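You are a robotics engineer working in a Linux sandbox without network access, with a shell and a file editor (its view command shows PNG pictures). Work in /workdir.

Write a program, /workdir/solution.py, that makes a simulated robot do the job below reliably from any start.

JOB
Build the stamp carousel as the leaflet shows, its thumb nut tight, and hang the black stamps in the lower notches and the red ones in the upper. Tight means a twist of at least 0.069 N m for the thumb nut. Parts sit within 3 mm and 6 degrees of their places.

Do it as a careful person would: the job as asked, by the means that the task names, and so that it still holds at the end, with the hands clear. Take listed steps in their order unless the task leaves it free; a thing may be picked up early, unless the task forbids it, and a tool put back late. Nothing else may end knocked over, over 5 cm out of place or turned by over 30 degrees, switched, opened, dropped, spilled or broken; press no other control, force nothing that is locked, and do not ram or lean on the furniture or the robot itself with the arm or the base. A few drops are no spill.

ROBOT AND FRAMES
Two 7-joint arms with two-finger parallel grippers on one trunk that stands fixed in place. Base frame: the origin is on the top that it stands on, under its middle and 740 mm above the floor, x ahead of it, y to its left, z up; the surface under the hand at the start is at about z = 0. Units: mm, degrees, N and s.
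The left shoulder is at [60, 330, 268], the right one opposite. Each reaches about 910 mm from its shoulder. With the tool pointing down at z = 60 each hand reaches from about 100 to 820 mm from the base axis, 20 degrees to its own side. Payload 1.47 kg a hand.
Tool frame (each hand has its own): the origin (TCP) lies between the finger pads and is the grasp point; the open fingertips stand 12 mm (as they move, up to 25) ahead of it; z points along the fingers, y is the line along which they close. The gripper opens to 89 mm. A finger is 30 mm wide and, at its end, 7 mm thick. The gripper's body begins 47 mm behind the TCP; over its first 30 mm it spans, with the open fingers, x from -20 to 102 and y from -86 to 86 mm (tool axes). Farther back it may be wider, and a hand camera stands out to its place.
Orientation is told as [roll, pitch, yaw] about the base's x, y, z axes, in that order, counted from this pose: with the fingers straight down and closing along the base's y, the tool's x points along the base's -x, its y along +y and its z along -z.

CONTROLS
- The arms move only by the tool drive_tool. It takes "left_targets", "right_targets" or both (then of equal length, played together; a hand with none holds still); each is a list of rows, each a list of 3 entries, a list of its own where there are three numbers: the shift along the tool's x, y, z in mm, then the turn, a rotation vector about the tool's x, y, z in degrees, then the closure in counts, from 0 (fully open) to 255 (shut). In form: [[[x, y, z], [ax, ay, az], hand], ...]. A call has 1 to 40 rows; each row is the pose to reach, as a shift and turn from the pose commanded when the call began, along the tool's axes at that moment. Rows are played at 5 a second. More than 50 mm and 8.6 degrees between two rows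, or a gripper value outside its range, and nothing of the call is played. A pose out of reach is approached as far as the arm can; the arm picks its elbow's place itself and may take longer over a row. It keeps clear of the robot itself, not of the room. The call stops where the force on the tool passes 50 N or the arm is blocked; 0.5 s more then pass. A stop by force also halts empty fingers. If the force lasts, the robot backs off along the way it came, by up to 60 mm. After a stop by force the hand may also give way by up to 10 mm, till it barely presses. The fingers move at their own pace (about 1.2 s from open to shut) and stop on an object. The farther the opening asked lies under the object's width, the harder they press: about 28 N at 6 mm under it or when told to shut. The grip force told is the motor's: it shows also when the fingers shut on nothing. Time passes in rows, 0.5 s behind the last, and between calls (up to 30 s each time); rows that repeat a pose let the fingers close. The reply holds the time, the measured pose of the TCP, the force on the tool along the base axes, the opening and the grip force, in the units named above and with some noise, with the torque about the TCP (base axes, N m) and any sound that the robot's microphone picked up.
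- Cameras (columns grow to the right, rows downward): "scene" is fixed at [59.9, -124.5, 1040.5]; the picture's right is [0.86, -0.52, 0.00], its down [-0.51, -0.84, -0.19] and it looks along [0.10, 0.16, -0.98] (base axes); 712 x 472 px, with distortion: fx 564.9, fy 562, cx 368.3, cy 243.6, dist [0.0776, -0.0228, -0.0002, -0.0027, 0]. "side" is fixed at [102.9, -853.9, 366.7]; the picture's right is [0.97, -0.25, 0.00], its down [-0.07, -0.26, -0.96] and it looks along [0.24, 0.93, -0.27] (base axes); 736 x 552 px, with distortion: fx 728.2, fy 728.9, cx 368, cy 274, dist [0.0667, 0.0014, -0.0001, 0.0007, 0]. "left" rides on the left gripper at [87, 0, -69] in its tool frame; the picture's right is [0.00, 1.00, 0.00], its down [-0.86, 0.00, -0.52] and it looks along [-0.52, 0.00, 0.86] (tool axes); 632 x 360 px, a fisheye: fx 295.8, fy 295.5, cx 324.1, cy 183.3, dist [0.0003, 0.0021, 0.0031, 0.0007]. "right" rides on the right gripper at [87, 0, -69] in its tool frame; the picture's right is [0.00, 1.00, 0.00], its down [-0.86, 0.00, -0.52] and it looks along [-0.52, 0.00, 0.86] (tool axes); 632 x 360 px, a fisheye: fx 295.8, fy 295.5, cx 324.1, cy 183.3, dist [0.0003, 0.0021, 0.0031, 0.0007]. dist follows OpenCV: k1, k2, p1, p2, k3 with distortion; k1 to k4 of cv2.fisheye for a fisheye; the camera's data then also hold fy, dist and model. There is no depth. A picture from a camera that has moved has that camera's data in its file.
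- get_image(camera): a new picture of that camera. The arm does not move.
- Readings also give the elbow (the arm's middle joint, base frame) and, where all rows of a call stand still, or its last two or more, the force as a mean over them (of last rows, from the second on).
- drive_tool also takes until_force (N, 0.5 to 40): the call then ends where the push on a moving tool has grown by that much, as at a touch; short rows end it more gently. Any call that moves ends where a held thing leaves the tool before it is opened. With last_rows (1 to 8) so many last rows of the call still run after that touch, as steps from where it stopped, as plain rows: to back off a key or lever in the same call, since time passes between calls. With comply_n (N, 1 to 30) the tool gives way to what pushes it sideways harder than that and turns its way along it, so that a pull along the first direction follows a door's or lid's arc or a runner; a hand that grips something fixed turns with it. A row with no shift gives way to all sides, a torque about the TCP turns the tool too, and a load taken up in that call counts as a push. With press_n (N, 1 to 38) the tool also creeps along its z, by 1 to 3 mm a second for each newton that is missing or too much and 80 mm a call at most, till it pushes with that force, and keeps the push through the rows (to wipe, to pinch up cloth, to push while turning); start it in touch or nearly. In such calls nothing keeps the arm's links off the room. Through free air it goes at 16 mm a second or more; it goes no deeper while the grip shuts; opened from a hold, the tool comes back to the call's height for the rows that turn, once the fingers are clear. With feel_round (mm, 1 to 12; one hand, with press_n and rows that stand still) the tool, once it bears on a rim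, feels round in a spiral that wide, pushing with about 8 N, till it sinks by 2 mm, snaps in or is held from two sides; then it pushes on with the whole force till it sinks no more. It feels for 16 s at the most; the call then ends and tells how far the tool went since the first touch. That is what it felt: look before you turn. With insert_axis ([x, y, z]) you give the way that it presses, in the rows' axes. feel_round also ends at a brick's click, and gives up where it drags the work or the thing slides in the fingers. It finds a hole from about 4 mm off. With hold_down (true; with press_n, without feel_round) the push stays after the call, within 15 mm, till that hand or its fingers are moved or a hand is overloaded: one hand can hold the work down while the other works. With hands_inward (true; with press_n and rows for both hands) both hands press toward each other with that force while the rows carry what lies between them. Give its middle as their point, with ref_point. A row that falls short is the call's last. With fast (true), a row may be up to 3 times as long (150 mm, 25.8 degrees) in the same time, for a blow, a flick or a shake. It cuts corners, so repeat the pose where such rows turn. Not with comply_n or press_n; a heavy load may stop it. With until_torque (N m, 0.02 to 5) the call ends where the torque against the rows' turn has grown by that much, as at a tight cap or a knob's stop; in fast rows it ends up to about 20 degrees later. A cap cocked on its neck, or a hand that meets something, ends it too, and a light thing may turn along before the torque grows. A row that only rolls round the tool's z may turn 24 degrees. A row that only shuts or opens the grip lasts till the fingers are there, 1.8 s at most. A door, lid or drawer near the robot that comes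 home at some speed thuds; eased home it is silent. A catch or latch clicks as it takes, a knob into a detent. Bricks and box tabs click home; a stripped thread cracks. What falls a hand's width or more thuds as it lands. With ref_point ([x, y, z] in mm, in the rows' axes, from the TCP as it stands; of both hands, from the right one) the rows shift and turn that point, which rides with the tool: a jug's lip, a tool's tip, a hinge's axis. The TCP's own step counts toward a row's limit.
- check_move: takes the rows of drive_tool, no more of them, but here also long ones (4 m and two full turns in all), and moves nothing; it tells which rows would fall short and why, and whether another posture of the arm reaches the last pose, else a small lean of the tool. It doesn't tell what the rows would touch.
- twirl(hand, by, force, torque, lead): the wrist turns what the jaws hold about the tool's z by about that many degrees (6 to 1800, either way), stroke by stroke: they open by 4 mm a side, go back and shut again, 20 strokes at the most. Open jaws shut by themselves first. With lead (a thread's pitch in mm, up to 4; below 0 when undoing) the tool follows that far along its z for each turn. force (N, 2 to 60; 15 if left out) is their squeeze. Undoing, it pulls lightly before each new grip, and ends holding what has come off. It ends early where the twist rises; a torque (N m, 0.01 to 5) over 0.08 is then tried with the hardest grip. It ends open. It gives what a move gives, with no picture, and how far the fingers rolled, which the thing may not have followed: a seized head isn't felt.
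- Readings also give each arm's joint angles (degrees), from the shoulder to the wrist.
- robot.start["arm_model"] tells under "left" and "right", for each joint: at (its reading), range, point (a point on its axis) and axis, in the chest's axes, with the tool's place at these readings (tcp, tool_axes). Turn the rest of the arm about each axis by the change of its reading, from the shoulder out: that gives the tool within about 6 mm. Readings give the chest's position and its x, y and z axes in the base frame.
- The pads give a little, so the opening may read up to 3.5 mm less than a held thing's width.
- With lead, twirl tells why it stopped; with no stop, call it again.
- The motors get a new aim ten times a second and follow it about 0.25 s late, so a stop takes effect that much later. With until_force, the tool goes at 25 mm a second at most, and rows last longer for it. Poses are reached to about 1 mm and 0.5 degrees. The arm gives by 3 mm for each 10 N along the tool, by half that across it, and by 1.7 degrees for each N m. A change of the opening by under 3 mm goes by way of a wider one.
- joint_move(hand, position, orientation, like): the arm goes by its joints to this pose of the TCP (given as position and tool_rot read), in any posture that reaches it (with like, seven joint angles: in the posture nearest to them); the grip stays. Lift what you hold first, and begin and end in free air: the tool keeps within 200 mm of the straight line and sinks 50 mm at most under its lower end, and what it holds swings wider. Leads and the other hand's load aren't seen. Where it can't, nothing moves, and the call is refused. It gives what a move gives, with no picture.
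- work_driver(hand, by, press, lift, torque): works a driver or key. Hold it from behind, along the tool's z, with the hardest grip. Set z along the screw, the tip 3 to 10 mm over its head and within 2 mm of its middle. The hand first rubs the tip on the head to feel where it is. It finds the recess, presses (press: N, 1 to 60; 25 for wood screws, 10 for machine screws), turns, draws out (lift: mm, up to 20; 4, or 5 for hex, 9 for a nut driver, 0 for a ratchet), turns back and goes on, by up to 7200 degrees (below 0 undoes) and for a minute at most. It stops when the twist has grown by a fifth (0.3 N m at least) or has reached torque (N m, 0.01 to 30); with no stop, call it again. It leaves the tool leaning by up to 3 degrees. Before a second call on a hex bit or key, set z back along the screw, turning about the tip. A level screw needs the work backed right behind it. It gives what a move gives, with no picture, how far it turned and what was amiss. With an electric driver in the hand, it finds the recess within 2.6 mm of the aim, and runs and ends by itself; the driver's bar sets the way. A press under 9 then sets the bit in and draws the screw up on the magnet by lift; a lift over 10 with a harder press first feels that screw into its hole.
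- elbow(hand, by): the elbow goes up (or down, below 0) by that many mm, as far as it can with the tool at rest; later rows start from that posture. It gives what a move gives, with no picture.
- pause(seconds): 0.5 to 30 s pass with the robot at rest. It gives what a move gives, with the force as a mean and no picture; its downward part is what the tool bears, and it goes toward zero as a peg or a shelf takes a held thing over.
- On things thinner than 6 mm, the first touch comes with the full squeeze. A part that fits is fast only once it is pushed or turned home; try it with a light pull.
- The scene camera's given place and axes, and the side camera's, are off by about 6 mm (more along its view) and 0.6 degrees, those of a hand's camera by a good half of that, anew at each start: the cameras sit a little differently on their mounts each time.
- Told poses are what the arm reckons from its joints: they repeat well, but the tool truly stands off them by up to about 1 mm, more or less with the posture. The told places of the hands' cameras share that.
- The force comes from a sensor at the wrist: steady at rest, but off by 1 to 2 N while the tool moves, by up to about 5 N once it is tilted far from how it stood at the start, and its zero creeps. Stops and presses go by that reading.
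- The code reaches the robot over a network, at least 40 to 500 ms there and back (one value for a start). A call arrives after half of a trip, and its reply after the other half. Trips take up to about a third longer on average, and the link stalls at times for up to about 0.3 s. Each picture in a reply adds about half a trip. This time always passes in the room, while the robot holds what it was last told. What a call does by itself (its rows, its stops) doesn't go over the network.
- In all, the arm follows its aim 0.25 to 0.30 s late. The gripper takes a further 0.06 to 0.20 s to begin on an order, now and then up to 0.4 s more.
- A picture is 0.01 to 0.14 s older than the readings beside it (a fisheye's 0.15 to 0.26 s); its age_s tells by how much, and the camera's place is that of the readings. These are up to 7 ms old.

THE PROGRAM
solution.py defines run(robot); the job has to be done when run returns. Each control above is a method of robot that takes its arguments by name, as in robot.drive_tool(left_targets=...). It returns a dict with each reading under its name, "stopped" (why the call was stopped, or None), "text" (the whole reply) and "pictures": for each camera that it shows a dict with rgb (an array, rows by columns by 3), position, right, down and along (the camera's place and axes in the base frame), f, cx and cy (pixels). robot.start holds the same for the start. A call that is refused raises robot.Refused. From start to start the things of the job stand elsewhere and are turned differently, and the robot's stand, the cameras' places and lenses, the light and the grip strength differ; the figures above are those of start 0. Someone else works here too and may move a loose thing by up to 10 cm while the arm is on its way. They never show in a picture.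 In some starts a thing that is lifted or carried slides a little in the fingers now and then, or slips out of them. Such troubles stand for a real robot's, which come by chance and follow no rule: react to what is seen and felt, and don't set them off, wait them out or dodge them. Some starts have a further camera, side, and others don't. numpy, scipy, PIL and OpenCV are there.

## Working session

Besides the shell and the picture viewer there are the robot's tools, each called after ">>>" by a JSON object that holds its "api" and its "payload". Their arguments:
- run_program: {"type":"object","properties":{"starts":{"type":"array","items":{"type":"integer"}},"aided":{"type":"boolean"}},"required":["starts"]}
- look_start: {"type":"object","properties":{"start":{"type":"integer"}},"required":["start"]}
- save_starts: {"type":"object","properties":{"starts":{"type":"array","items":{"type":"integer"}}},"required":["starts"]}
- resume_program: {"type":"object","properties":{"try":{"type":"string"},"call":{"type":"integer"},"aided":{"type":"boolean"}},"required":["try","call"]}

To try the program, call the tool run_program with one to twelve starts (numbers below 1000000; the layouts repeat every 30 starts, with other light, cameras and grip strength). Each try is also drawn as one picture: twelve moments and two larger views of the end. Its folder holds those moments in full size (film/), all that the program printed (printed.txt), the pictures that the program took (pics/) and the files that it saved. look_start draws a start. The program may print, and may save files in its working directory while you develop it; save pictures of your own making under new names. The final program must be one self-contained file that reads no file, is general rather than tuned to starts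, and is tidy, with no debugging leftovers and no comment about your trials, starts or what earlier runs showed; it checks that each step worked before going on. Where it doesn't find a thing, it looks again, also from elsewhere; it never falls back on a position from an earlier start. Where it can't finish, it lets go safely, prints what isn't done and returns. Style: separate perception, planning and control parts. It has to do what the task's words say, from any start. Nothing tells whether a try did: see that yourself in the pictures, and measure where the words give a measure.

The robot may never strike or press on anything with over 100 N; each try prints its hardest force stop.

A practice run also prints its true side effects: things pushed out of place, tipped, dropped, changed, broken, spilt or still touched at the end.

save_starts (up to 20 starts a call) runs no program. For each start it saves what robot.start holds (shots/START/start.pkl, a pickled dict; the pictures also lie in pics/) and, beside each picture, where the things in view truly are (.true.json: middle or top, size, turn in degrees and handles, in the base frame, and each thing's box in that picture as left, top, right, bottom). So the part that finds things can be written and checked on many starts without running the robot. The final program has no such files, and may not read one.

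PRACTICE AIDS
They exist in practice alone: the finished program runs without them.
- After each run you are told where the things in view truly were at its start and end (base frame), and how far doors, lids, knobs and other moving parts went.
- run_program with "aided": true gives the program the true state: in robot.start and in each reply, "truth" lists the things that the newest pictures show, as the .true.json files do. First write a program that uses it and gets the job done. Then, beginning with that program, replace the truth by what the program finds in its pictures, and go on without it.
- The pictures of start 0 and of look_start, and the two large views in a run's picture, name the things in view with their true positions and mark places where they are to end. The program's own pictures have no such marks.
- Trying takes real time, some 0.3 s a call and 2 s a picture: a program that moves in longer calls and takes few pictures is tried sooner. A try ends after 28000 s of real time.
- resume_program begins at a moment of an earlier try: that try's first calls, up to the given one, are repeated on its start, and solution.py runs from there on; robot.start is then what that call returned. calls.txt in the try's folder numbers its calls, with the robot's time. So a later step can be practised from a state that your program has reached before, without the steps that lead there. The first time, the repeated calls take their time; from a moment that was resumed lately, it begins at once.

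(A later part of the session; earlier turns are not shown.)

View /workdir/tmp/m.png

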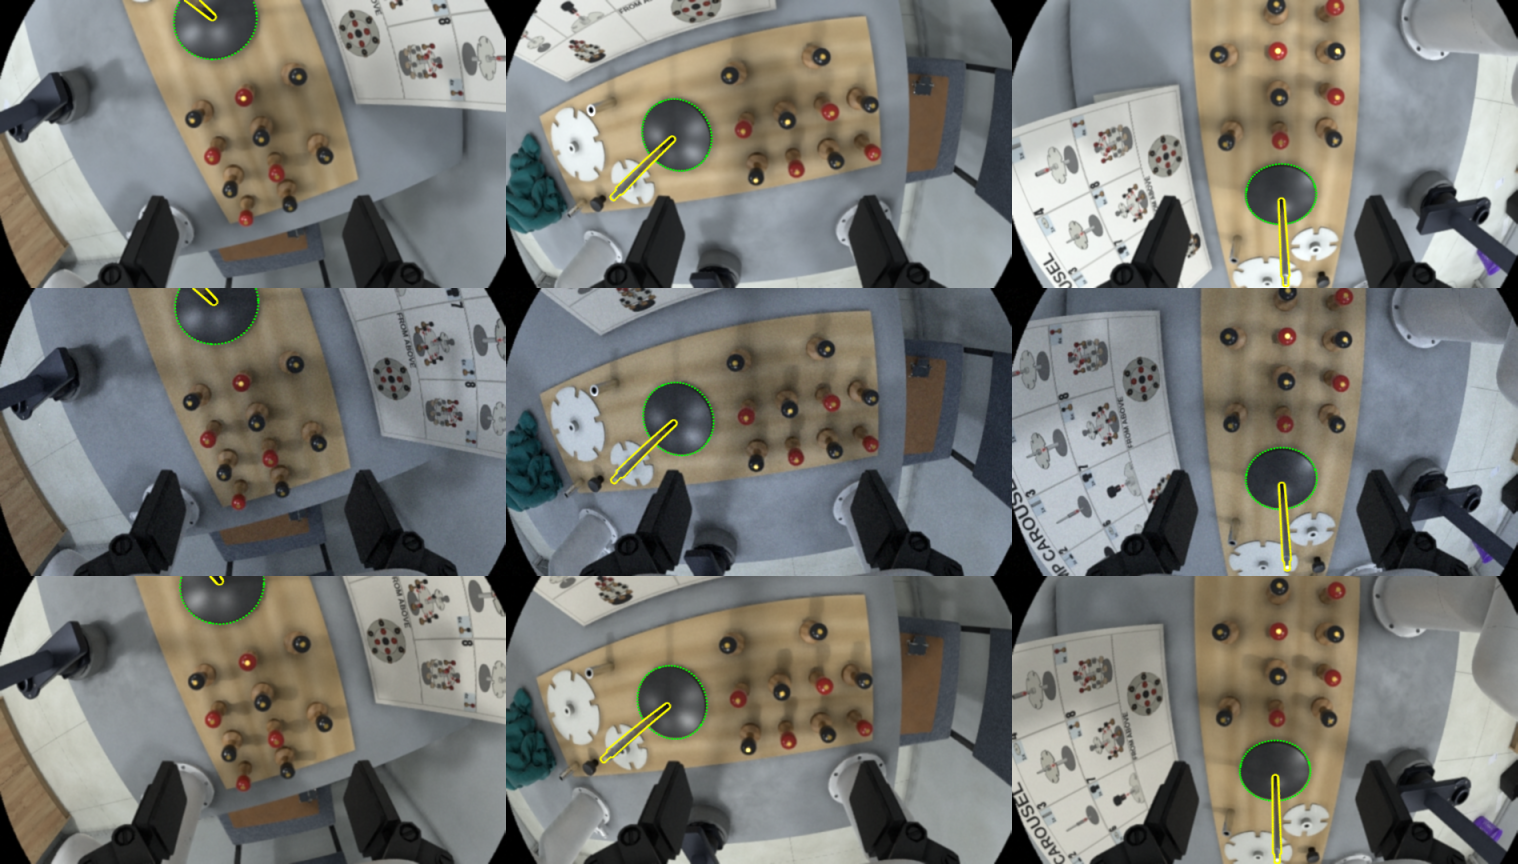

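```bash
cd /workdir && wc -l src/*.py && ls
```

```text
  389 src/a_models.py
  411 src/b_vision.py
  373 src/c_planning.py
  156 src/d_control.py
  520 src/e_job.py
 1849 total
build.py
cam0.py
dev.py
devwrap.py
ds.py
fit0.py
k1.py
kin0.py
lib0.py
mont.py
pics
runs
shots
solution.py
src
start0
tmp
```

```bash
cd /workdir && cat src/a_models.py
```

```text
"""Builds the stamp carousel and hangs its stamps.

Units are mm, degrees and N, in the robot's base frame unless a name says otherwise.
The file has five parts: models, perception, planning, control and the job itself.
"""
import itertools
from dataclasses import dataclass, field, replace

import cv2
import numpy as np
from scipy.ndimage import binary_closing, binary_erosion, binary_opening, distance_transform_edt, label
from scipy.spatial.transform import Rotation

# ======================================================================================
# Models: geometry, the parts and the hand
# ======================================================================================

UP = np.array([0.0, 0.0, 1.0])
DARK, WHITE, RED, WOOD, STEEL, BRASS = MATERIALS = range(6)
BOARD_TOP = 8.0
UPRIGHT = 3.0   # a part that leans less than this counts as standing


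def norm(v):
    return np.linalg.norm(v, axis=-1)


def unit(v):
    return v / np.maximum(norm(v), 1e-9)[..., None]


def dot(a, b):
    return (a * b).sum(-1)


def wrap(angle, period=360.0):
    return (angle + period / 2) % period - period / 2


def heading(azimuth):
    a = np.radians(azimuth)
    return np.stack([np.cos(a), np.sin(a), 0 * a], -1)


def azimuth_of(v):
    return np.degrees(np.arctan2(v[..., 1], v[..., 0]))


def rotation(vector):
    return Rotation.from_rotvec(vector, degrees=True).as_matrix()


def leaning(azimuth, lean):
    """Axes whose z leans from the vertical toward the azimuth."""
    return rotation(UP * azimuth) @ rotation([0, lean, 0])


class Shape:
    """A part in its own frame: origin in the middle of its underside, z along its axis.

    pieces: convex bodies of revolution, each a material and (radius, height) corners.
    marks: round patches that face up or down, each (material, radius, height, facing);
        with a radius below zero the material lies outside the circle.
    notches: (count, radius of their inner ends), cut into the first piece.
    rests: the ways it can lie besides upright, each (lean of its axis, height of its middle).
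    """
    SPACING = 2.5

    def __init__(self, name, pieces, marks=(), notches=None, rests=()):
        self.name, self.notches, self.rests = name, notches, rests
        self.materials = np.array([material for material, _ in pieces])
        self.bounds = np.array([(max(r for r, _ in corners), corners[0][1], corners[-1][1])
                                for _, corners in pieces], float)
        self.radius, self.height = self.bounds[:, 0].max(), self.bounds[:, 2].max()
        creases, sides = [], []
        for index, (material, corners) in enumerate(pieces):
            if notches and index == 0:
                creases += self._notched_rim(*self.bounds[0], material)
                continue
            line = np.array([(0, corners[0][1]), *corners, (0, corners[-1][1])], float)
            steps = np.diff(line, axis=0)
            normals = unit(steps[:, ::-1] * [1, -1])
            for k in range(1, len(line) - 1):
                creases += self._ring(*line[k], normals[k - 1], normals[k], material, index)
            for start, step, normal in zip(line[1:-2], steps[1:-1], normals[1:-1]):
                sides += [[*(start + t * step), *normal, material, index]
                          for t in self._spread(norm(step))]
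        for material, radius, height, facing in marks:
            index = abs(self.bounds[:, 2 if facing > 0 else 1] - height).argmin()
            creases += self._ring(radius, height, (0, facing), (0, 0), material, index)
        self.creases, self.sides = np.array(creases), np.array(sides)

    def _spread(self, length, least=1):
        count = max(least, round(length / self.SPACING))
        return (np.arange(count) + 0.5) / count

    def _ring(self, radius, height, below, above, material, piece):
        """Crease rows: point, tangent, outward way, the two face normals, material, piece."""
        rows = []
        for out in heading(360 * self._spread(2 * np.pi * min(radius, 30), 12)):
            first, second = (out * r + UP * z for r, z in (below, above))
            outward = first + second if any(above) else out
            rows.append([*(out * radius + UP * height), *np.cross(UP, out), *outward,
                         *first, *second, material, piece])
        return rows

    def _notched_rim(self, radius, bottom, top, material):
        count, inner = self.notches
        mouth = np.degrees(np.arcsin(NOTCH_MOUTH / 2 / radius))
        throat = np.sqrt(radius ** 2 - NOTCH_MOUTH ** 2 / 4) - NOTCH_LEAD
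        half = NOTCH_WIDTH / 2
        corners = np.vstack([radius * heading(-mouth), [throat, -half, 0], [inner, -half, 0],
                             [inner, half, 0], [throat, half, 0],
                             radius * heading(np.linspace(mouth, 360 / count - mouth, 11))])
        rows = []
        for k in range(count):
            line = corners @ rotation(UP * 360 * k / count).T
            for start, step in zip(line, np.diff(line, axis=0)):
                out = unit(np.cross(step, UP))
                for t in self._spread(norm(step) * 0.7):
                    for height, face in ((bottom, -UP), (top, UP)):
                        rows.append([*(start + t * step + UP * height), *unit(step),
                                     *out, *face, 0, 0, 0, material, 0])
        return rows

    def outline(self, eye):
        """Outline seen from a point: points, outward normals, materials and pieces."""
        c = self.creases
        sight = eye - c[:, :3]
        c = c[(dot(c[:, 9:12], sight) > 0) != (dot(c[:, 12:15], sight) > 0)]
        normals = unit(np.cross(c[:, 3:6], eye - c[:, :3]))
        found = [np.c_[c[:, :3], normals * np.sign(dot(normals, c[:, 6:9]))[:, None], c[:, 15:]]]
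        r, z, nr, nz = self.sides[:, :4].T
        cosine = (r - nz * (eye[2] - z) / nr) / max(norm(eye[:2]), 1e-6)
        s = self.sides[abs(cosine) < 1]
        for sign in (-1, 1):
            out = heading(azimuth_of(eye) + sign * np.degrees(np.arccos(cosine[abs(cosine) < 1])))
            found.append(np.c_[out * s[:, :1] + UP * s[:, 1:2],
                               out * s[:, 2:3] + UP * s[:, 3:4], s[:, 4:]])
        found = np.vstack(found)
        return found[:, :3], found[:, 3:6], found[:, 6].astype(int), found[:, 7].astype(int)


def stamp_shape(name, colour, base, rest):
    return Shape(name, [(WOOD, [(base - 0.6, 0), (base - 0.1, 11.2), (7, 17)]),
                        (WOOD, [(7, 17), (4.4, 22)]), (WOOD, [(4.4, 22), (4.4, 46)]),
                        (colour, [(11.2, 46), (11.6, 60), (9.4, 63.2), (3.2, 65.3)])],
                 marks=[(BRASS, 3.2, 65.3, 1)], rests=[rest])


def disc_shape(name, radius, notches):
    return Shape(name, [(WHITE, [(radius, 0), (radius, 3.9)]), (WHITE, [(12, 4), (12, 18)])],
                 marks=[(DARK, 5.1, 18, 1)], notches=notches,
                 rests=[(lean, 9 + radius * np.radians(lean)) for lean in (5, 12, 21)])


NOTCH_WIDTH, NOTCH_MOUTH, NOTCH_LEAD = 11.6, 17.0, 5.0
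FOOT = Shape('foot', [(DARK, [(63.6, 1), (63.6, 7.2), (10, 18)]), (STEEL, [(5, 18), (5, 184)]),
                      (STEEL, [(3.3, 184), (3.0, 198.5)])])
SLEEVE = Shape('sleeve', [(STEEL, [(9, 0), (9, 65)])],
               marks=[(DARK, 5.1, 65, 1), (WHITE, -5.1, 65, 1), (STEEL, 9, 65, 1)], rests=[(90, 9)])
LARGE_DISC = disc_shape('large disc', 82.8, (6, 63))
SMALL_DISC = disc_shape('small disc', 50.8, (4, 32))
NUT = Shape('thumb nut', [(DARK, [(9, 0), (9, 20.5)]), (DARK, [(15.3, 20.5), (15.5, 32.3), (13.5, 34.4)])],
            rests=[(74, 14), (180, 17.2)])
BLACK_STAMP = stamp_shape('black stamp', DARK, 18, (97, 15))
RED_STAMP = stamp_shape('red stamp', RED, 13, (91.5, 12.3))
PEG = Shape('peg', [(WOOD, [(5, 0), (5, 13)])])
TRUNK = Shape('trunk', [(DARK, [(80, 0), (80, 120)]), (DARK, [(35, 120), (35, 900)])])

# The leaflet: what goes on the foot's post, in order, and which stamps hang in which disc.
STACK = [SLEEVE, LARGE_DISC, SLEEVE, SMALL_DISC, NUT]
STAMPS_OF = {LARGE_DISC: BLACK_STAMP, SMALL_DISC: RED_STAMP}
PARTS = {FOOT: 1, LARGE_DISC: 1, SMALL_DISC: 1, RED_STAMP: 4, BLACK_STAMP: 6, NUT: 1, SLEEVE: 2}
FOOT_SEAT, PLATE_TOP, KNOB_BOTTOM, NECK_RADIUS, THREAD_PITCH = 18.0, 4.0, 46.0, 4.8, 1.25


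@dataclass(eq=False)
class Thing:
    """A part at a place: its origin and its axes (as columns)."""
    shape: Shape
    origin: np.ndarray
    axes: np.ndarray

    @property
    def axis(self):
        return self.axes[:, 2]

    @property
    def yaw(self):
        return azimuth_of(self.axes[:, 0])

    @property
    def middle(self):
        return self.at(self.shape.height / 2)

    @property
    def lean(self):
        return np.degrees(np.arccos(np.clip(self.axis[2], -1, 1)))

    @property
    def on_end(self):
        return abs(self.lean - 90) > 90 - UPRIGHT

    @property
    def skin(self):
        """Points on the edges of its pieces."""
        return self.origin + self.shape.creases[::2, :3] @ self.axes.T

    def at(self, height):
        return self.origin + self.axis * height

    def local(self, points):
        return (points - self.origin) @ self.axes

    def moved(self, shift, turn=(0, 0, 0)):
        """The same part, shifted and turned about its middle."""
        turn = rotation(turn)
        return Thing(self.shape, self.middle + shift + turn @ (self.origin - self.middle),
                     turn @ self.axes)

    def within(self, origin, axes):
        """The same part, told in another frame."""
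        return Thing(self.shape, (self.origin - origin) @ axes, axes.T @ self.axes)

    def carried(self, origin, axes):
        """Where the part is when the frame that it is told in has this place."""
        return Thing(self.shape, origin + axes @ self.origin, axes @ self.axes)

    def become(self, other):
        self.origin, self.axes = other.origin, other.axes


MAP_STEP = 4.0
MAP = np.mgrid[-100:800:MAP_STEP, -700:700:MAP_STEP, 0:1][..., 0].transpose(1, 2, 0)


@dataclass
class Board:
    """The wooden board that the parts stand on; its first axis runs along its length."""
    centre: np.ndarray
    axes: np.ndarray
    half: np.ndarray
    verge: np.ndarray = None   # for each point of the map, how far it is outside the bare table

    def off_table(self, points):
        """How far the points lie outside the bare table round the board (below zero: inside)."""
        cells = ((points - MAP[0, 0])[:, :2] / MAP_STEP).round().astype(int)
        return self.verge[tuple(cells.clip(0, np.subtract(self.verge.shape, 1)).T)]

    def beyond(self, points):
        """How far the points lie outside the board's edge (below zero: inside)."""
        return (abs((points - self.centre) @ self.axes)[..., :2] - self.half).max(-1)

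    def place(self, along, across=0.0):
        return self.centre + self.axes @ [along, across, 0]

    def grid(self, step, margin=0.0):
        along, across = (np.arange(-h - margin, h + margin + 1e-6, step) for h in self.half)
        flat = np.array([(a, b, 0) for a in along for b in across])
        return self.centre + flat @ self.axes.T


def distance_to(thing, points):
    """Distance of the points from the thing's pieces, taken as cylinders (below zero: inside)."""
    local = thing.local(points)[..., None, :]
    radius, bottom, top = thing.shape.bounds.T
    out, along = norm(local[..., :2]) - radius, np.maximum(bottom - local[..., 2], local[..., 2] - top)
    outside = np.hypot(np.maximum(out, 0), np.maximum(along, 0))
    return (outside + np.minimum(np.maximum(out, along), 0)).min(-1)


@dataclass
class World:
    """What is known of the table. A notch is a disc's shape and a number."""
    board: Board
    loose: list = field(default_factory=list)
    tower: list = field(default_factory=list)
    hung: dict = field(default_factory=dict)
    pegs: list = field(default_factory=list)
    letdowns: list = field(default_factory=list)   # where a part seemed to be but could not be taken

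    @property
    def post(self):
        return self.tower[0].origin

    @property
    def carousel(self):
        return [*self.tower, *self.hung.values()]

    @property
    def discs(self):
        return {thing.shape: thing for thing in self.tower if thing.shape.notches}

    @property
    def landmark(self):
        """The part of the carousel that shows best where it stands."""
        return self.discs.get(LARGE_DISC, self.tower[0])

    @property
    def notches(self):
        return [(shape, k) for shape in self.discs for k in range(shape.notches[0])]

    def things(self, *but):
        return [thing for thing in (*self.carousel, *self.loose) if thing not in but]

    def missing(self, shape):
        return max(PARTS[shape] - sum(thing.shape is shape for thing in self.things()), 0)

    def move_carousel(self, landmark):
        """Moves the whole carousel so that its landmark comes to the given place."""
        origin, axes = self.landmark.origin, self.landmark.axes
        for thing in self.carousel:
            thing.become(thing.within(origin, axes).carried(landmark.origin, landmark.axes))

    def next_seat(self, yaw=0.0):
        """The next part of the stack, as it will sit on the post."""
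        level = FOOT_SEAT + sum(thing.shape.height for thing in self.tower[1:])
        return Thing(STACK[len(self.tower) - 1], self.post + UP * level, leaning(yaw, 0))

    def seat_in(self, notch):
        """A stamp as it hangs in the notch; its yaw points out of the notch."""
        disc, (count, inner) = self.discs[notch[0]], notch[0].notches
        out = disc.yaw + 360 * notch[1] / count
        origin = disc.at(PLATE_TOP - KNOB_BOTTOM) + heading(out) * (inner + NECK_RADIUS)
        return Thing(STAMPS_OF[disc.shape], origin, leaning(out, 0))


def tool_axes(pose):
    """A pose is x, y, z, azimuth, tilt: the fingers lean by tilt toward the azimuth and close level."""
    ahead, tilt = heading(pose[..., 3]), np.radians(pose[..., 4:])
    y, z = np.cross(UP, ahead), ahead * np.sin(tilt) - UP * np.cos(tilt)
    return np.stack([np.cross(y, z), y, z], -1)


def fingertip(gap):
    return np.interp(gap, [30, 45, 65, 89], [25, 23, 19, 12])


def finger_hulls(gap):
    """Corners, in the tool's frame, of the convex bodies that hide part of the hand camera's view."""
    pad = [(x, y, z) for x in (-15, 15) for y, z in ((-0.5, 1.5), (9, 1.5), (-0.5, -60), (19, -40))]
    link = [(x, y, z) for x in (-15, 18) for y, z in ((3, -45), (19, -45), (0, -80), (55, -80))]
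    return [(np.array(hull) + [0, gap / 2, fingertip(gap)]) * [1, side, 1]
            for hull in (pad, link) for side in (-1, 1)]


def hand_balls(gap):
    """Balls (x, y, z, radius in the tool's frame) that cover the hand with a little to spare."""
    finger = np.array([(-9, 3.5, -6, 6), (0, 3.5, -6, 6), (9, 3.5, -6, 6), (-8, 5, -18, 8), (8, 5, -18, 8),
                       (-6, 8, -32, 11), (6, 8, -32, 11), (0, 14, -50, 19)]) + [0, gap / 2, fingertip(gap), 0]
    half = np.vstack([finger, [(0, 42 + gap / 4, -66, 24), (0, 25, -68, 25), (0, 10, -105, 45), (-42, 8, -94, 24)]])
    middle = [(0, 0, -68, 25), (87, 0, -69, 22), (70, 0, -88, 18), (52, 0, -106, 18),
              (0, 0, -140, 45), (0, 0, -190, 60), (0, 0, -250, 60)]
    return np.vstack([half, half * [1, -1, 1, 1], middle])


class Chain:
    """An arm's joints, from the robot's own description."""

    def __init__(self, model, chest, sign):
        self.sign, self.readings, self.limits = sign, np.array(model['at']), np.array(model['range'])
        self.points, self.axes = np.array(model['point']) + chest, unit(np.array(model['axis']))
        self.tcp, self.tool = np.array(model['tcp']) + chest, np.array(model['tool_axes']).T

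    def azimuth(self, joints):
        """The tool's azimuth, roughly, counting whole turns."""
        return self.sign * (180 - joints[0] + joints[6])

    def forward(self, joints):
        turn, shift, points, axes = np.eye(3), np.zeros(3), [], []
        for point, axis, step in zip(self.points, self.axes, rotation(self.axes * (joints - self.readings)[:, None])):
            points.append(turn @ point + shift)
            axes.append(turn @ axis)
            turn, shift = turn @ step, shift + turn @ (point - step @ point)
        return turn @ self.tcp + shift, turn @ self.tool, np.array(points), np.array(axes)

    def posture(self, pose):
        """Joint angles for the pose with the elbow upright."""
        axes, free = tool_axes(pose), [0, 1, 3, 4, 5, 6]
        first = -self.sign * azimuth_of(pose[:3] - 200 * axes[:, 2] - self.points[0])
        joints = np.array([first, 0, 0, 110, 0, 70, self.sign * pose[3] - 180 + first])
        for _ in range(40):
            tcp, tool, points, spins = self.forward(joints)
            error = np.r_[(pose[:3] - tcp) / 200, Rotation.from_matrix(axes @ tool.T).as_rotvec()]
            slope = np.vstack([np.cross(spins, tcp - points).T / 200, spins.T])[:, free]
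            step = slope.T @ np.linalg.solve(slope @ slope.T + 1e-3 * np.eye(6), error)
            joints[free] += np.degrees(step).clip(-12, 12)
        return joints.clip(*self.limits.T)
```

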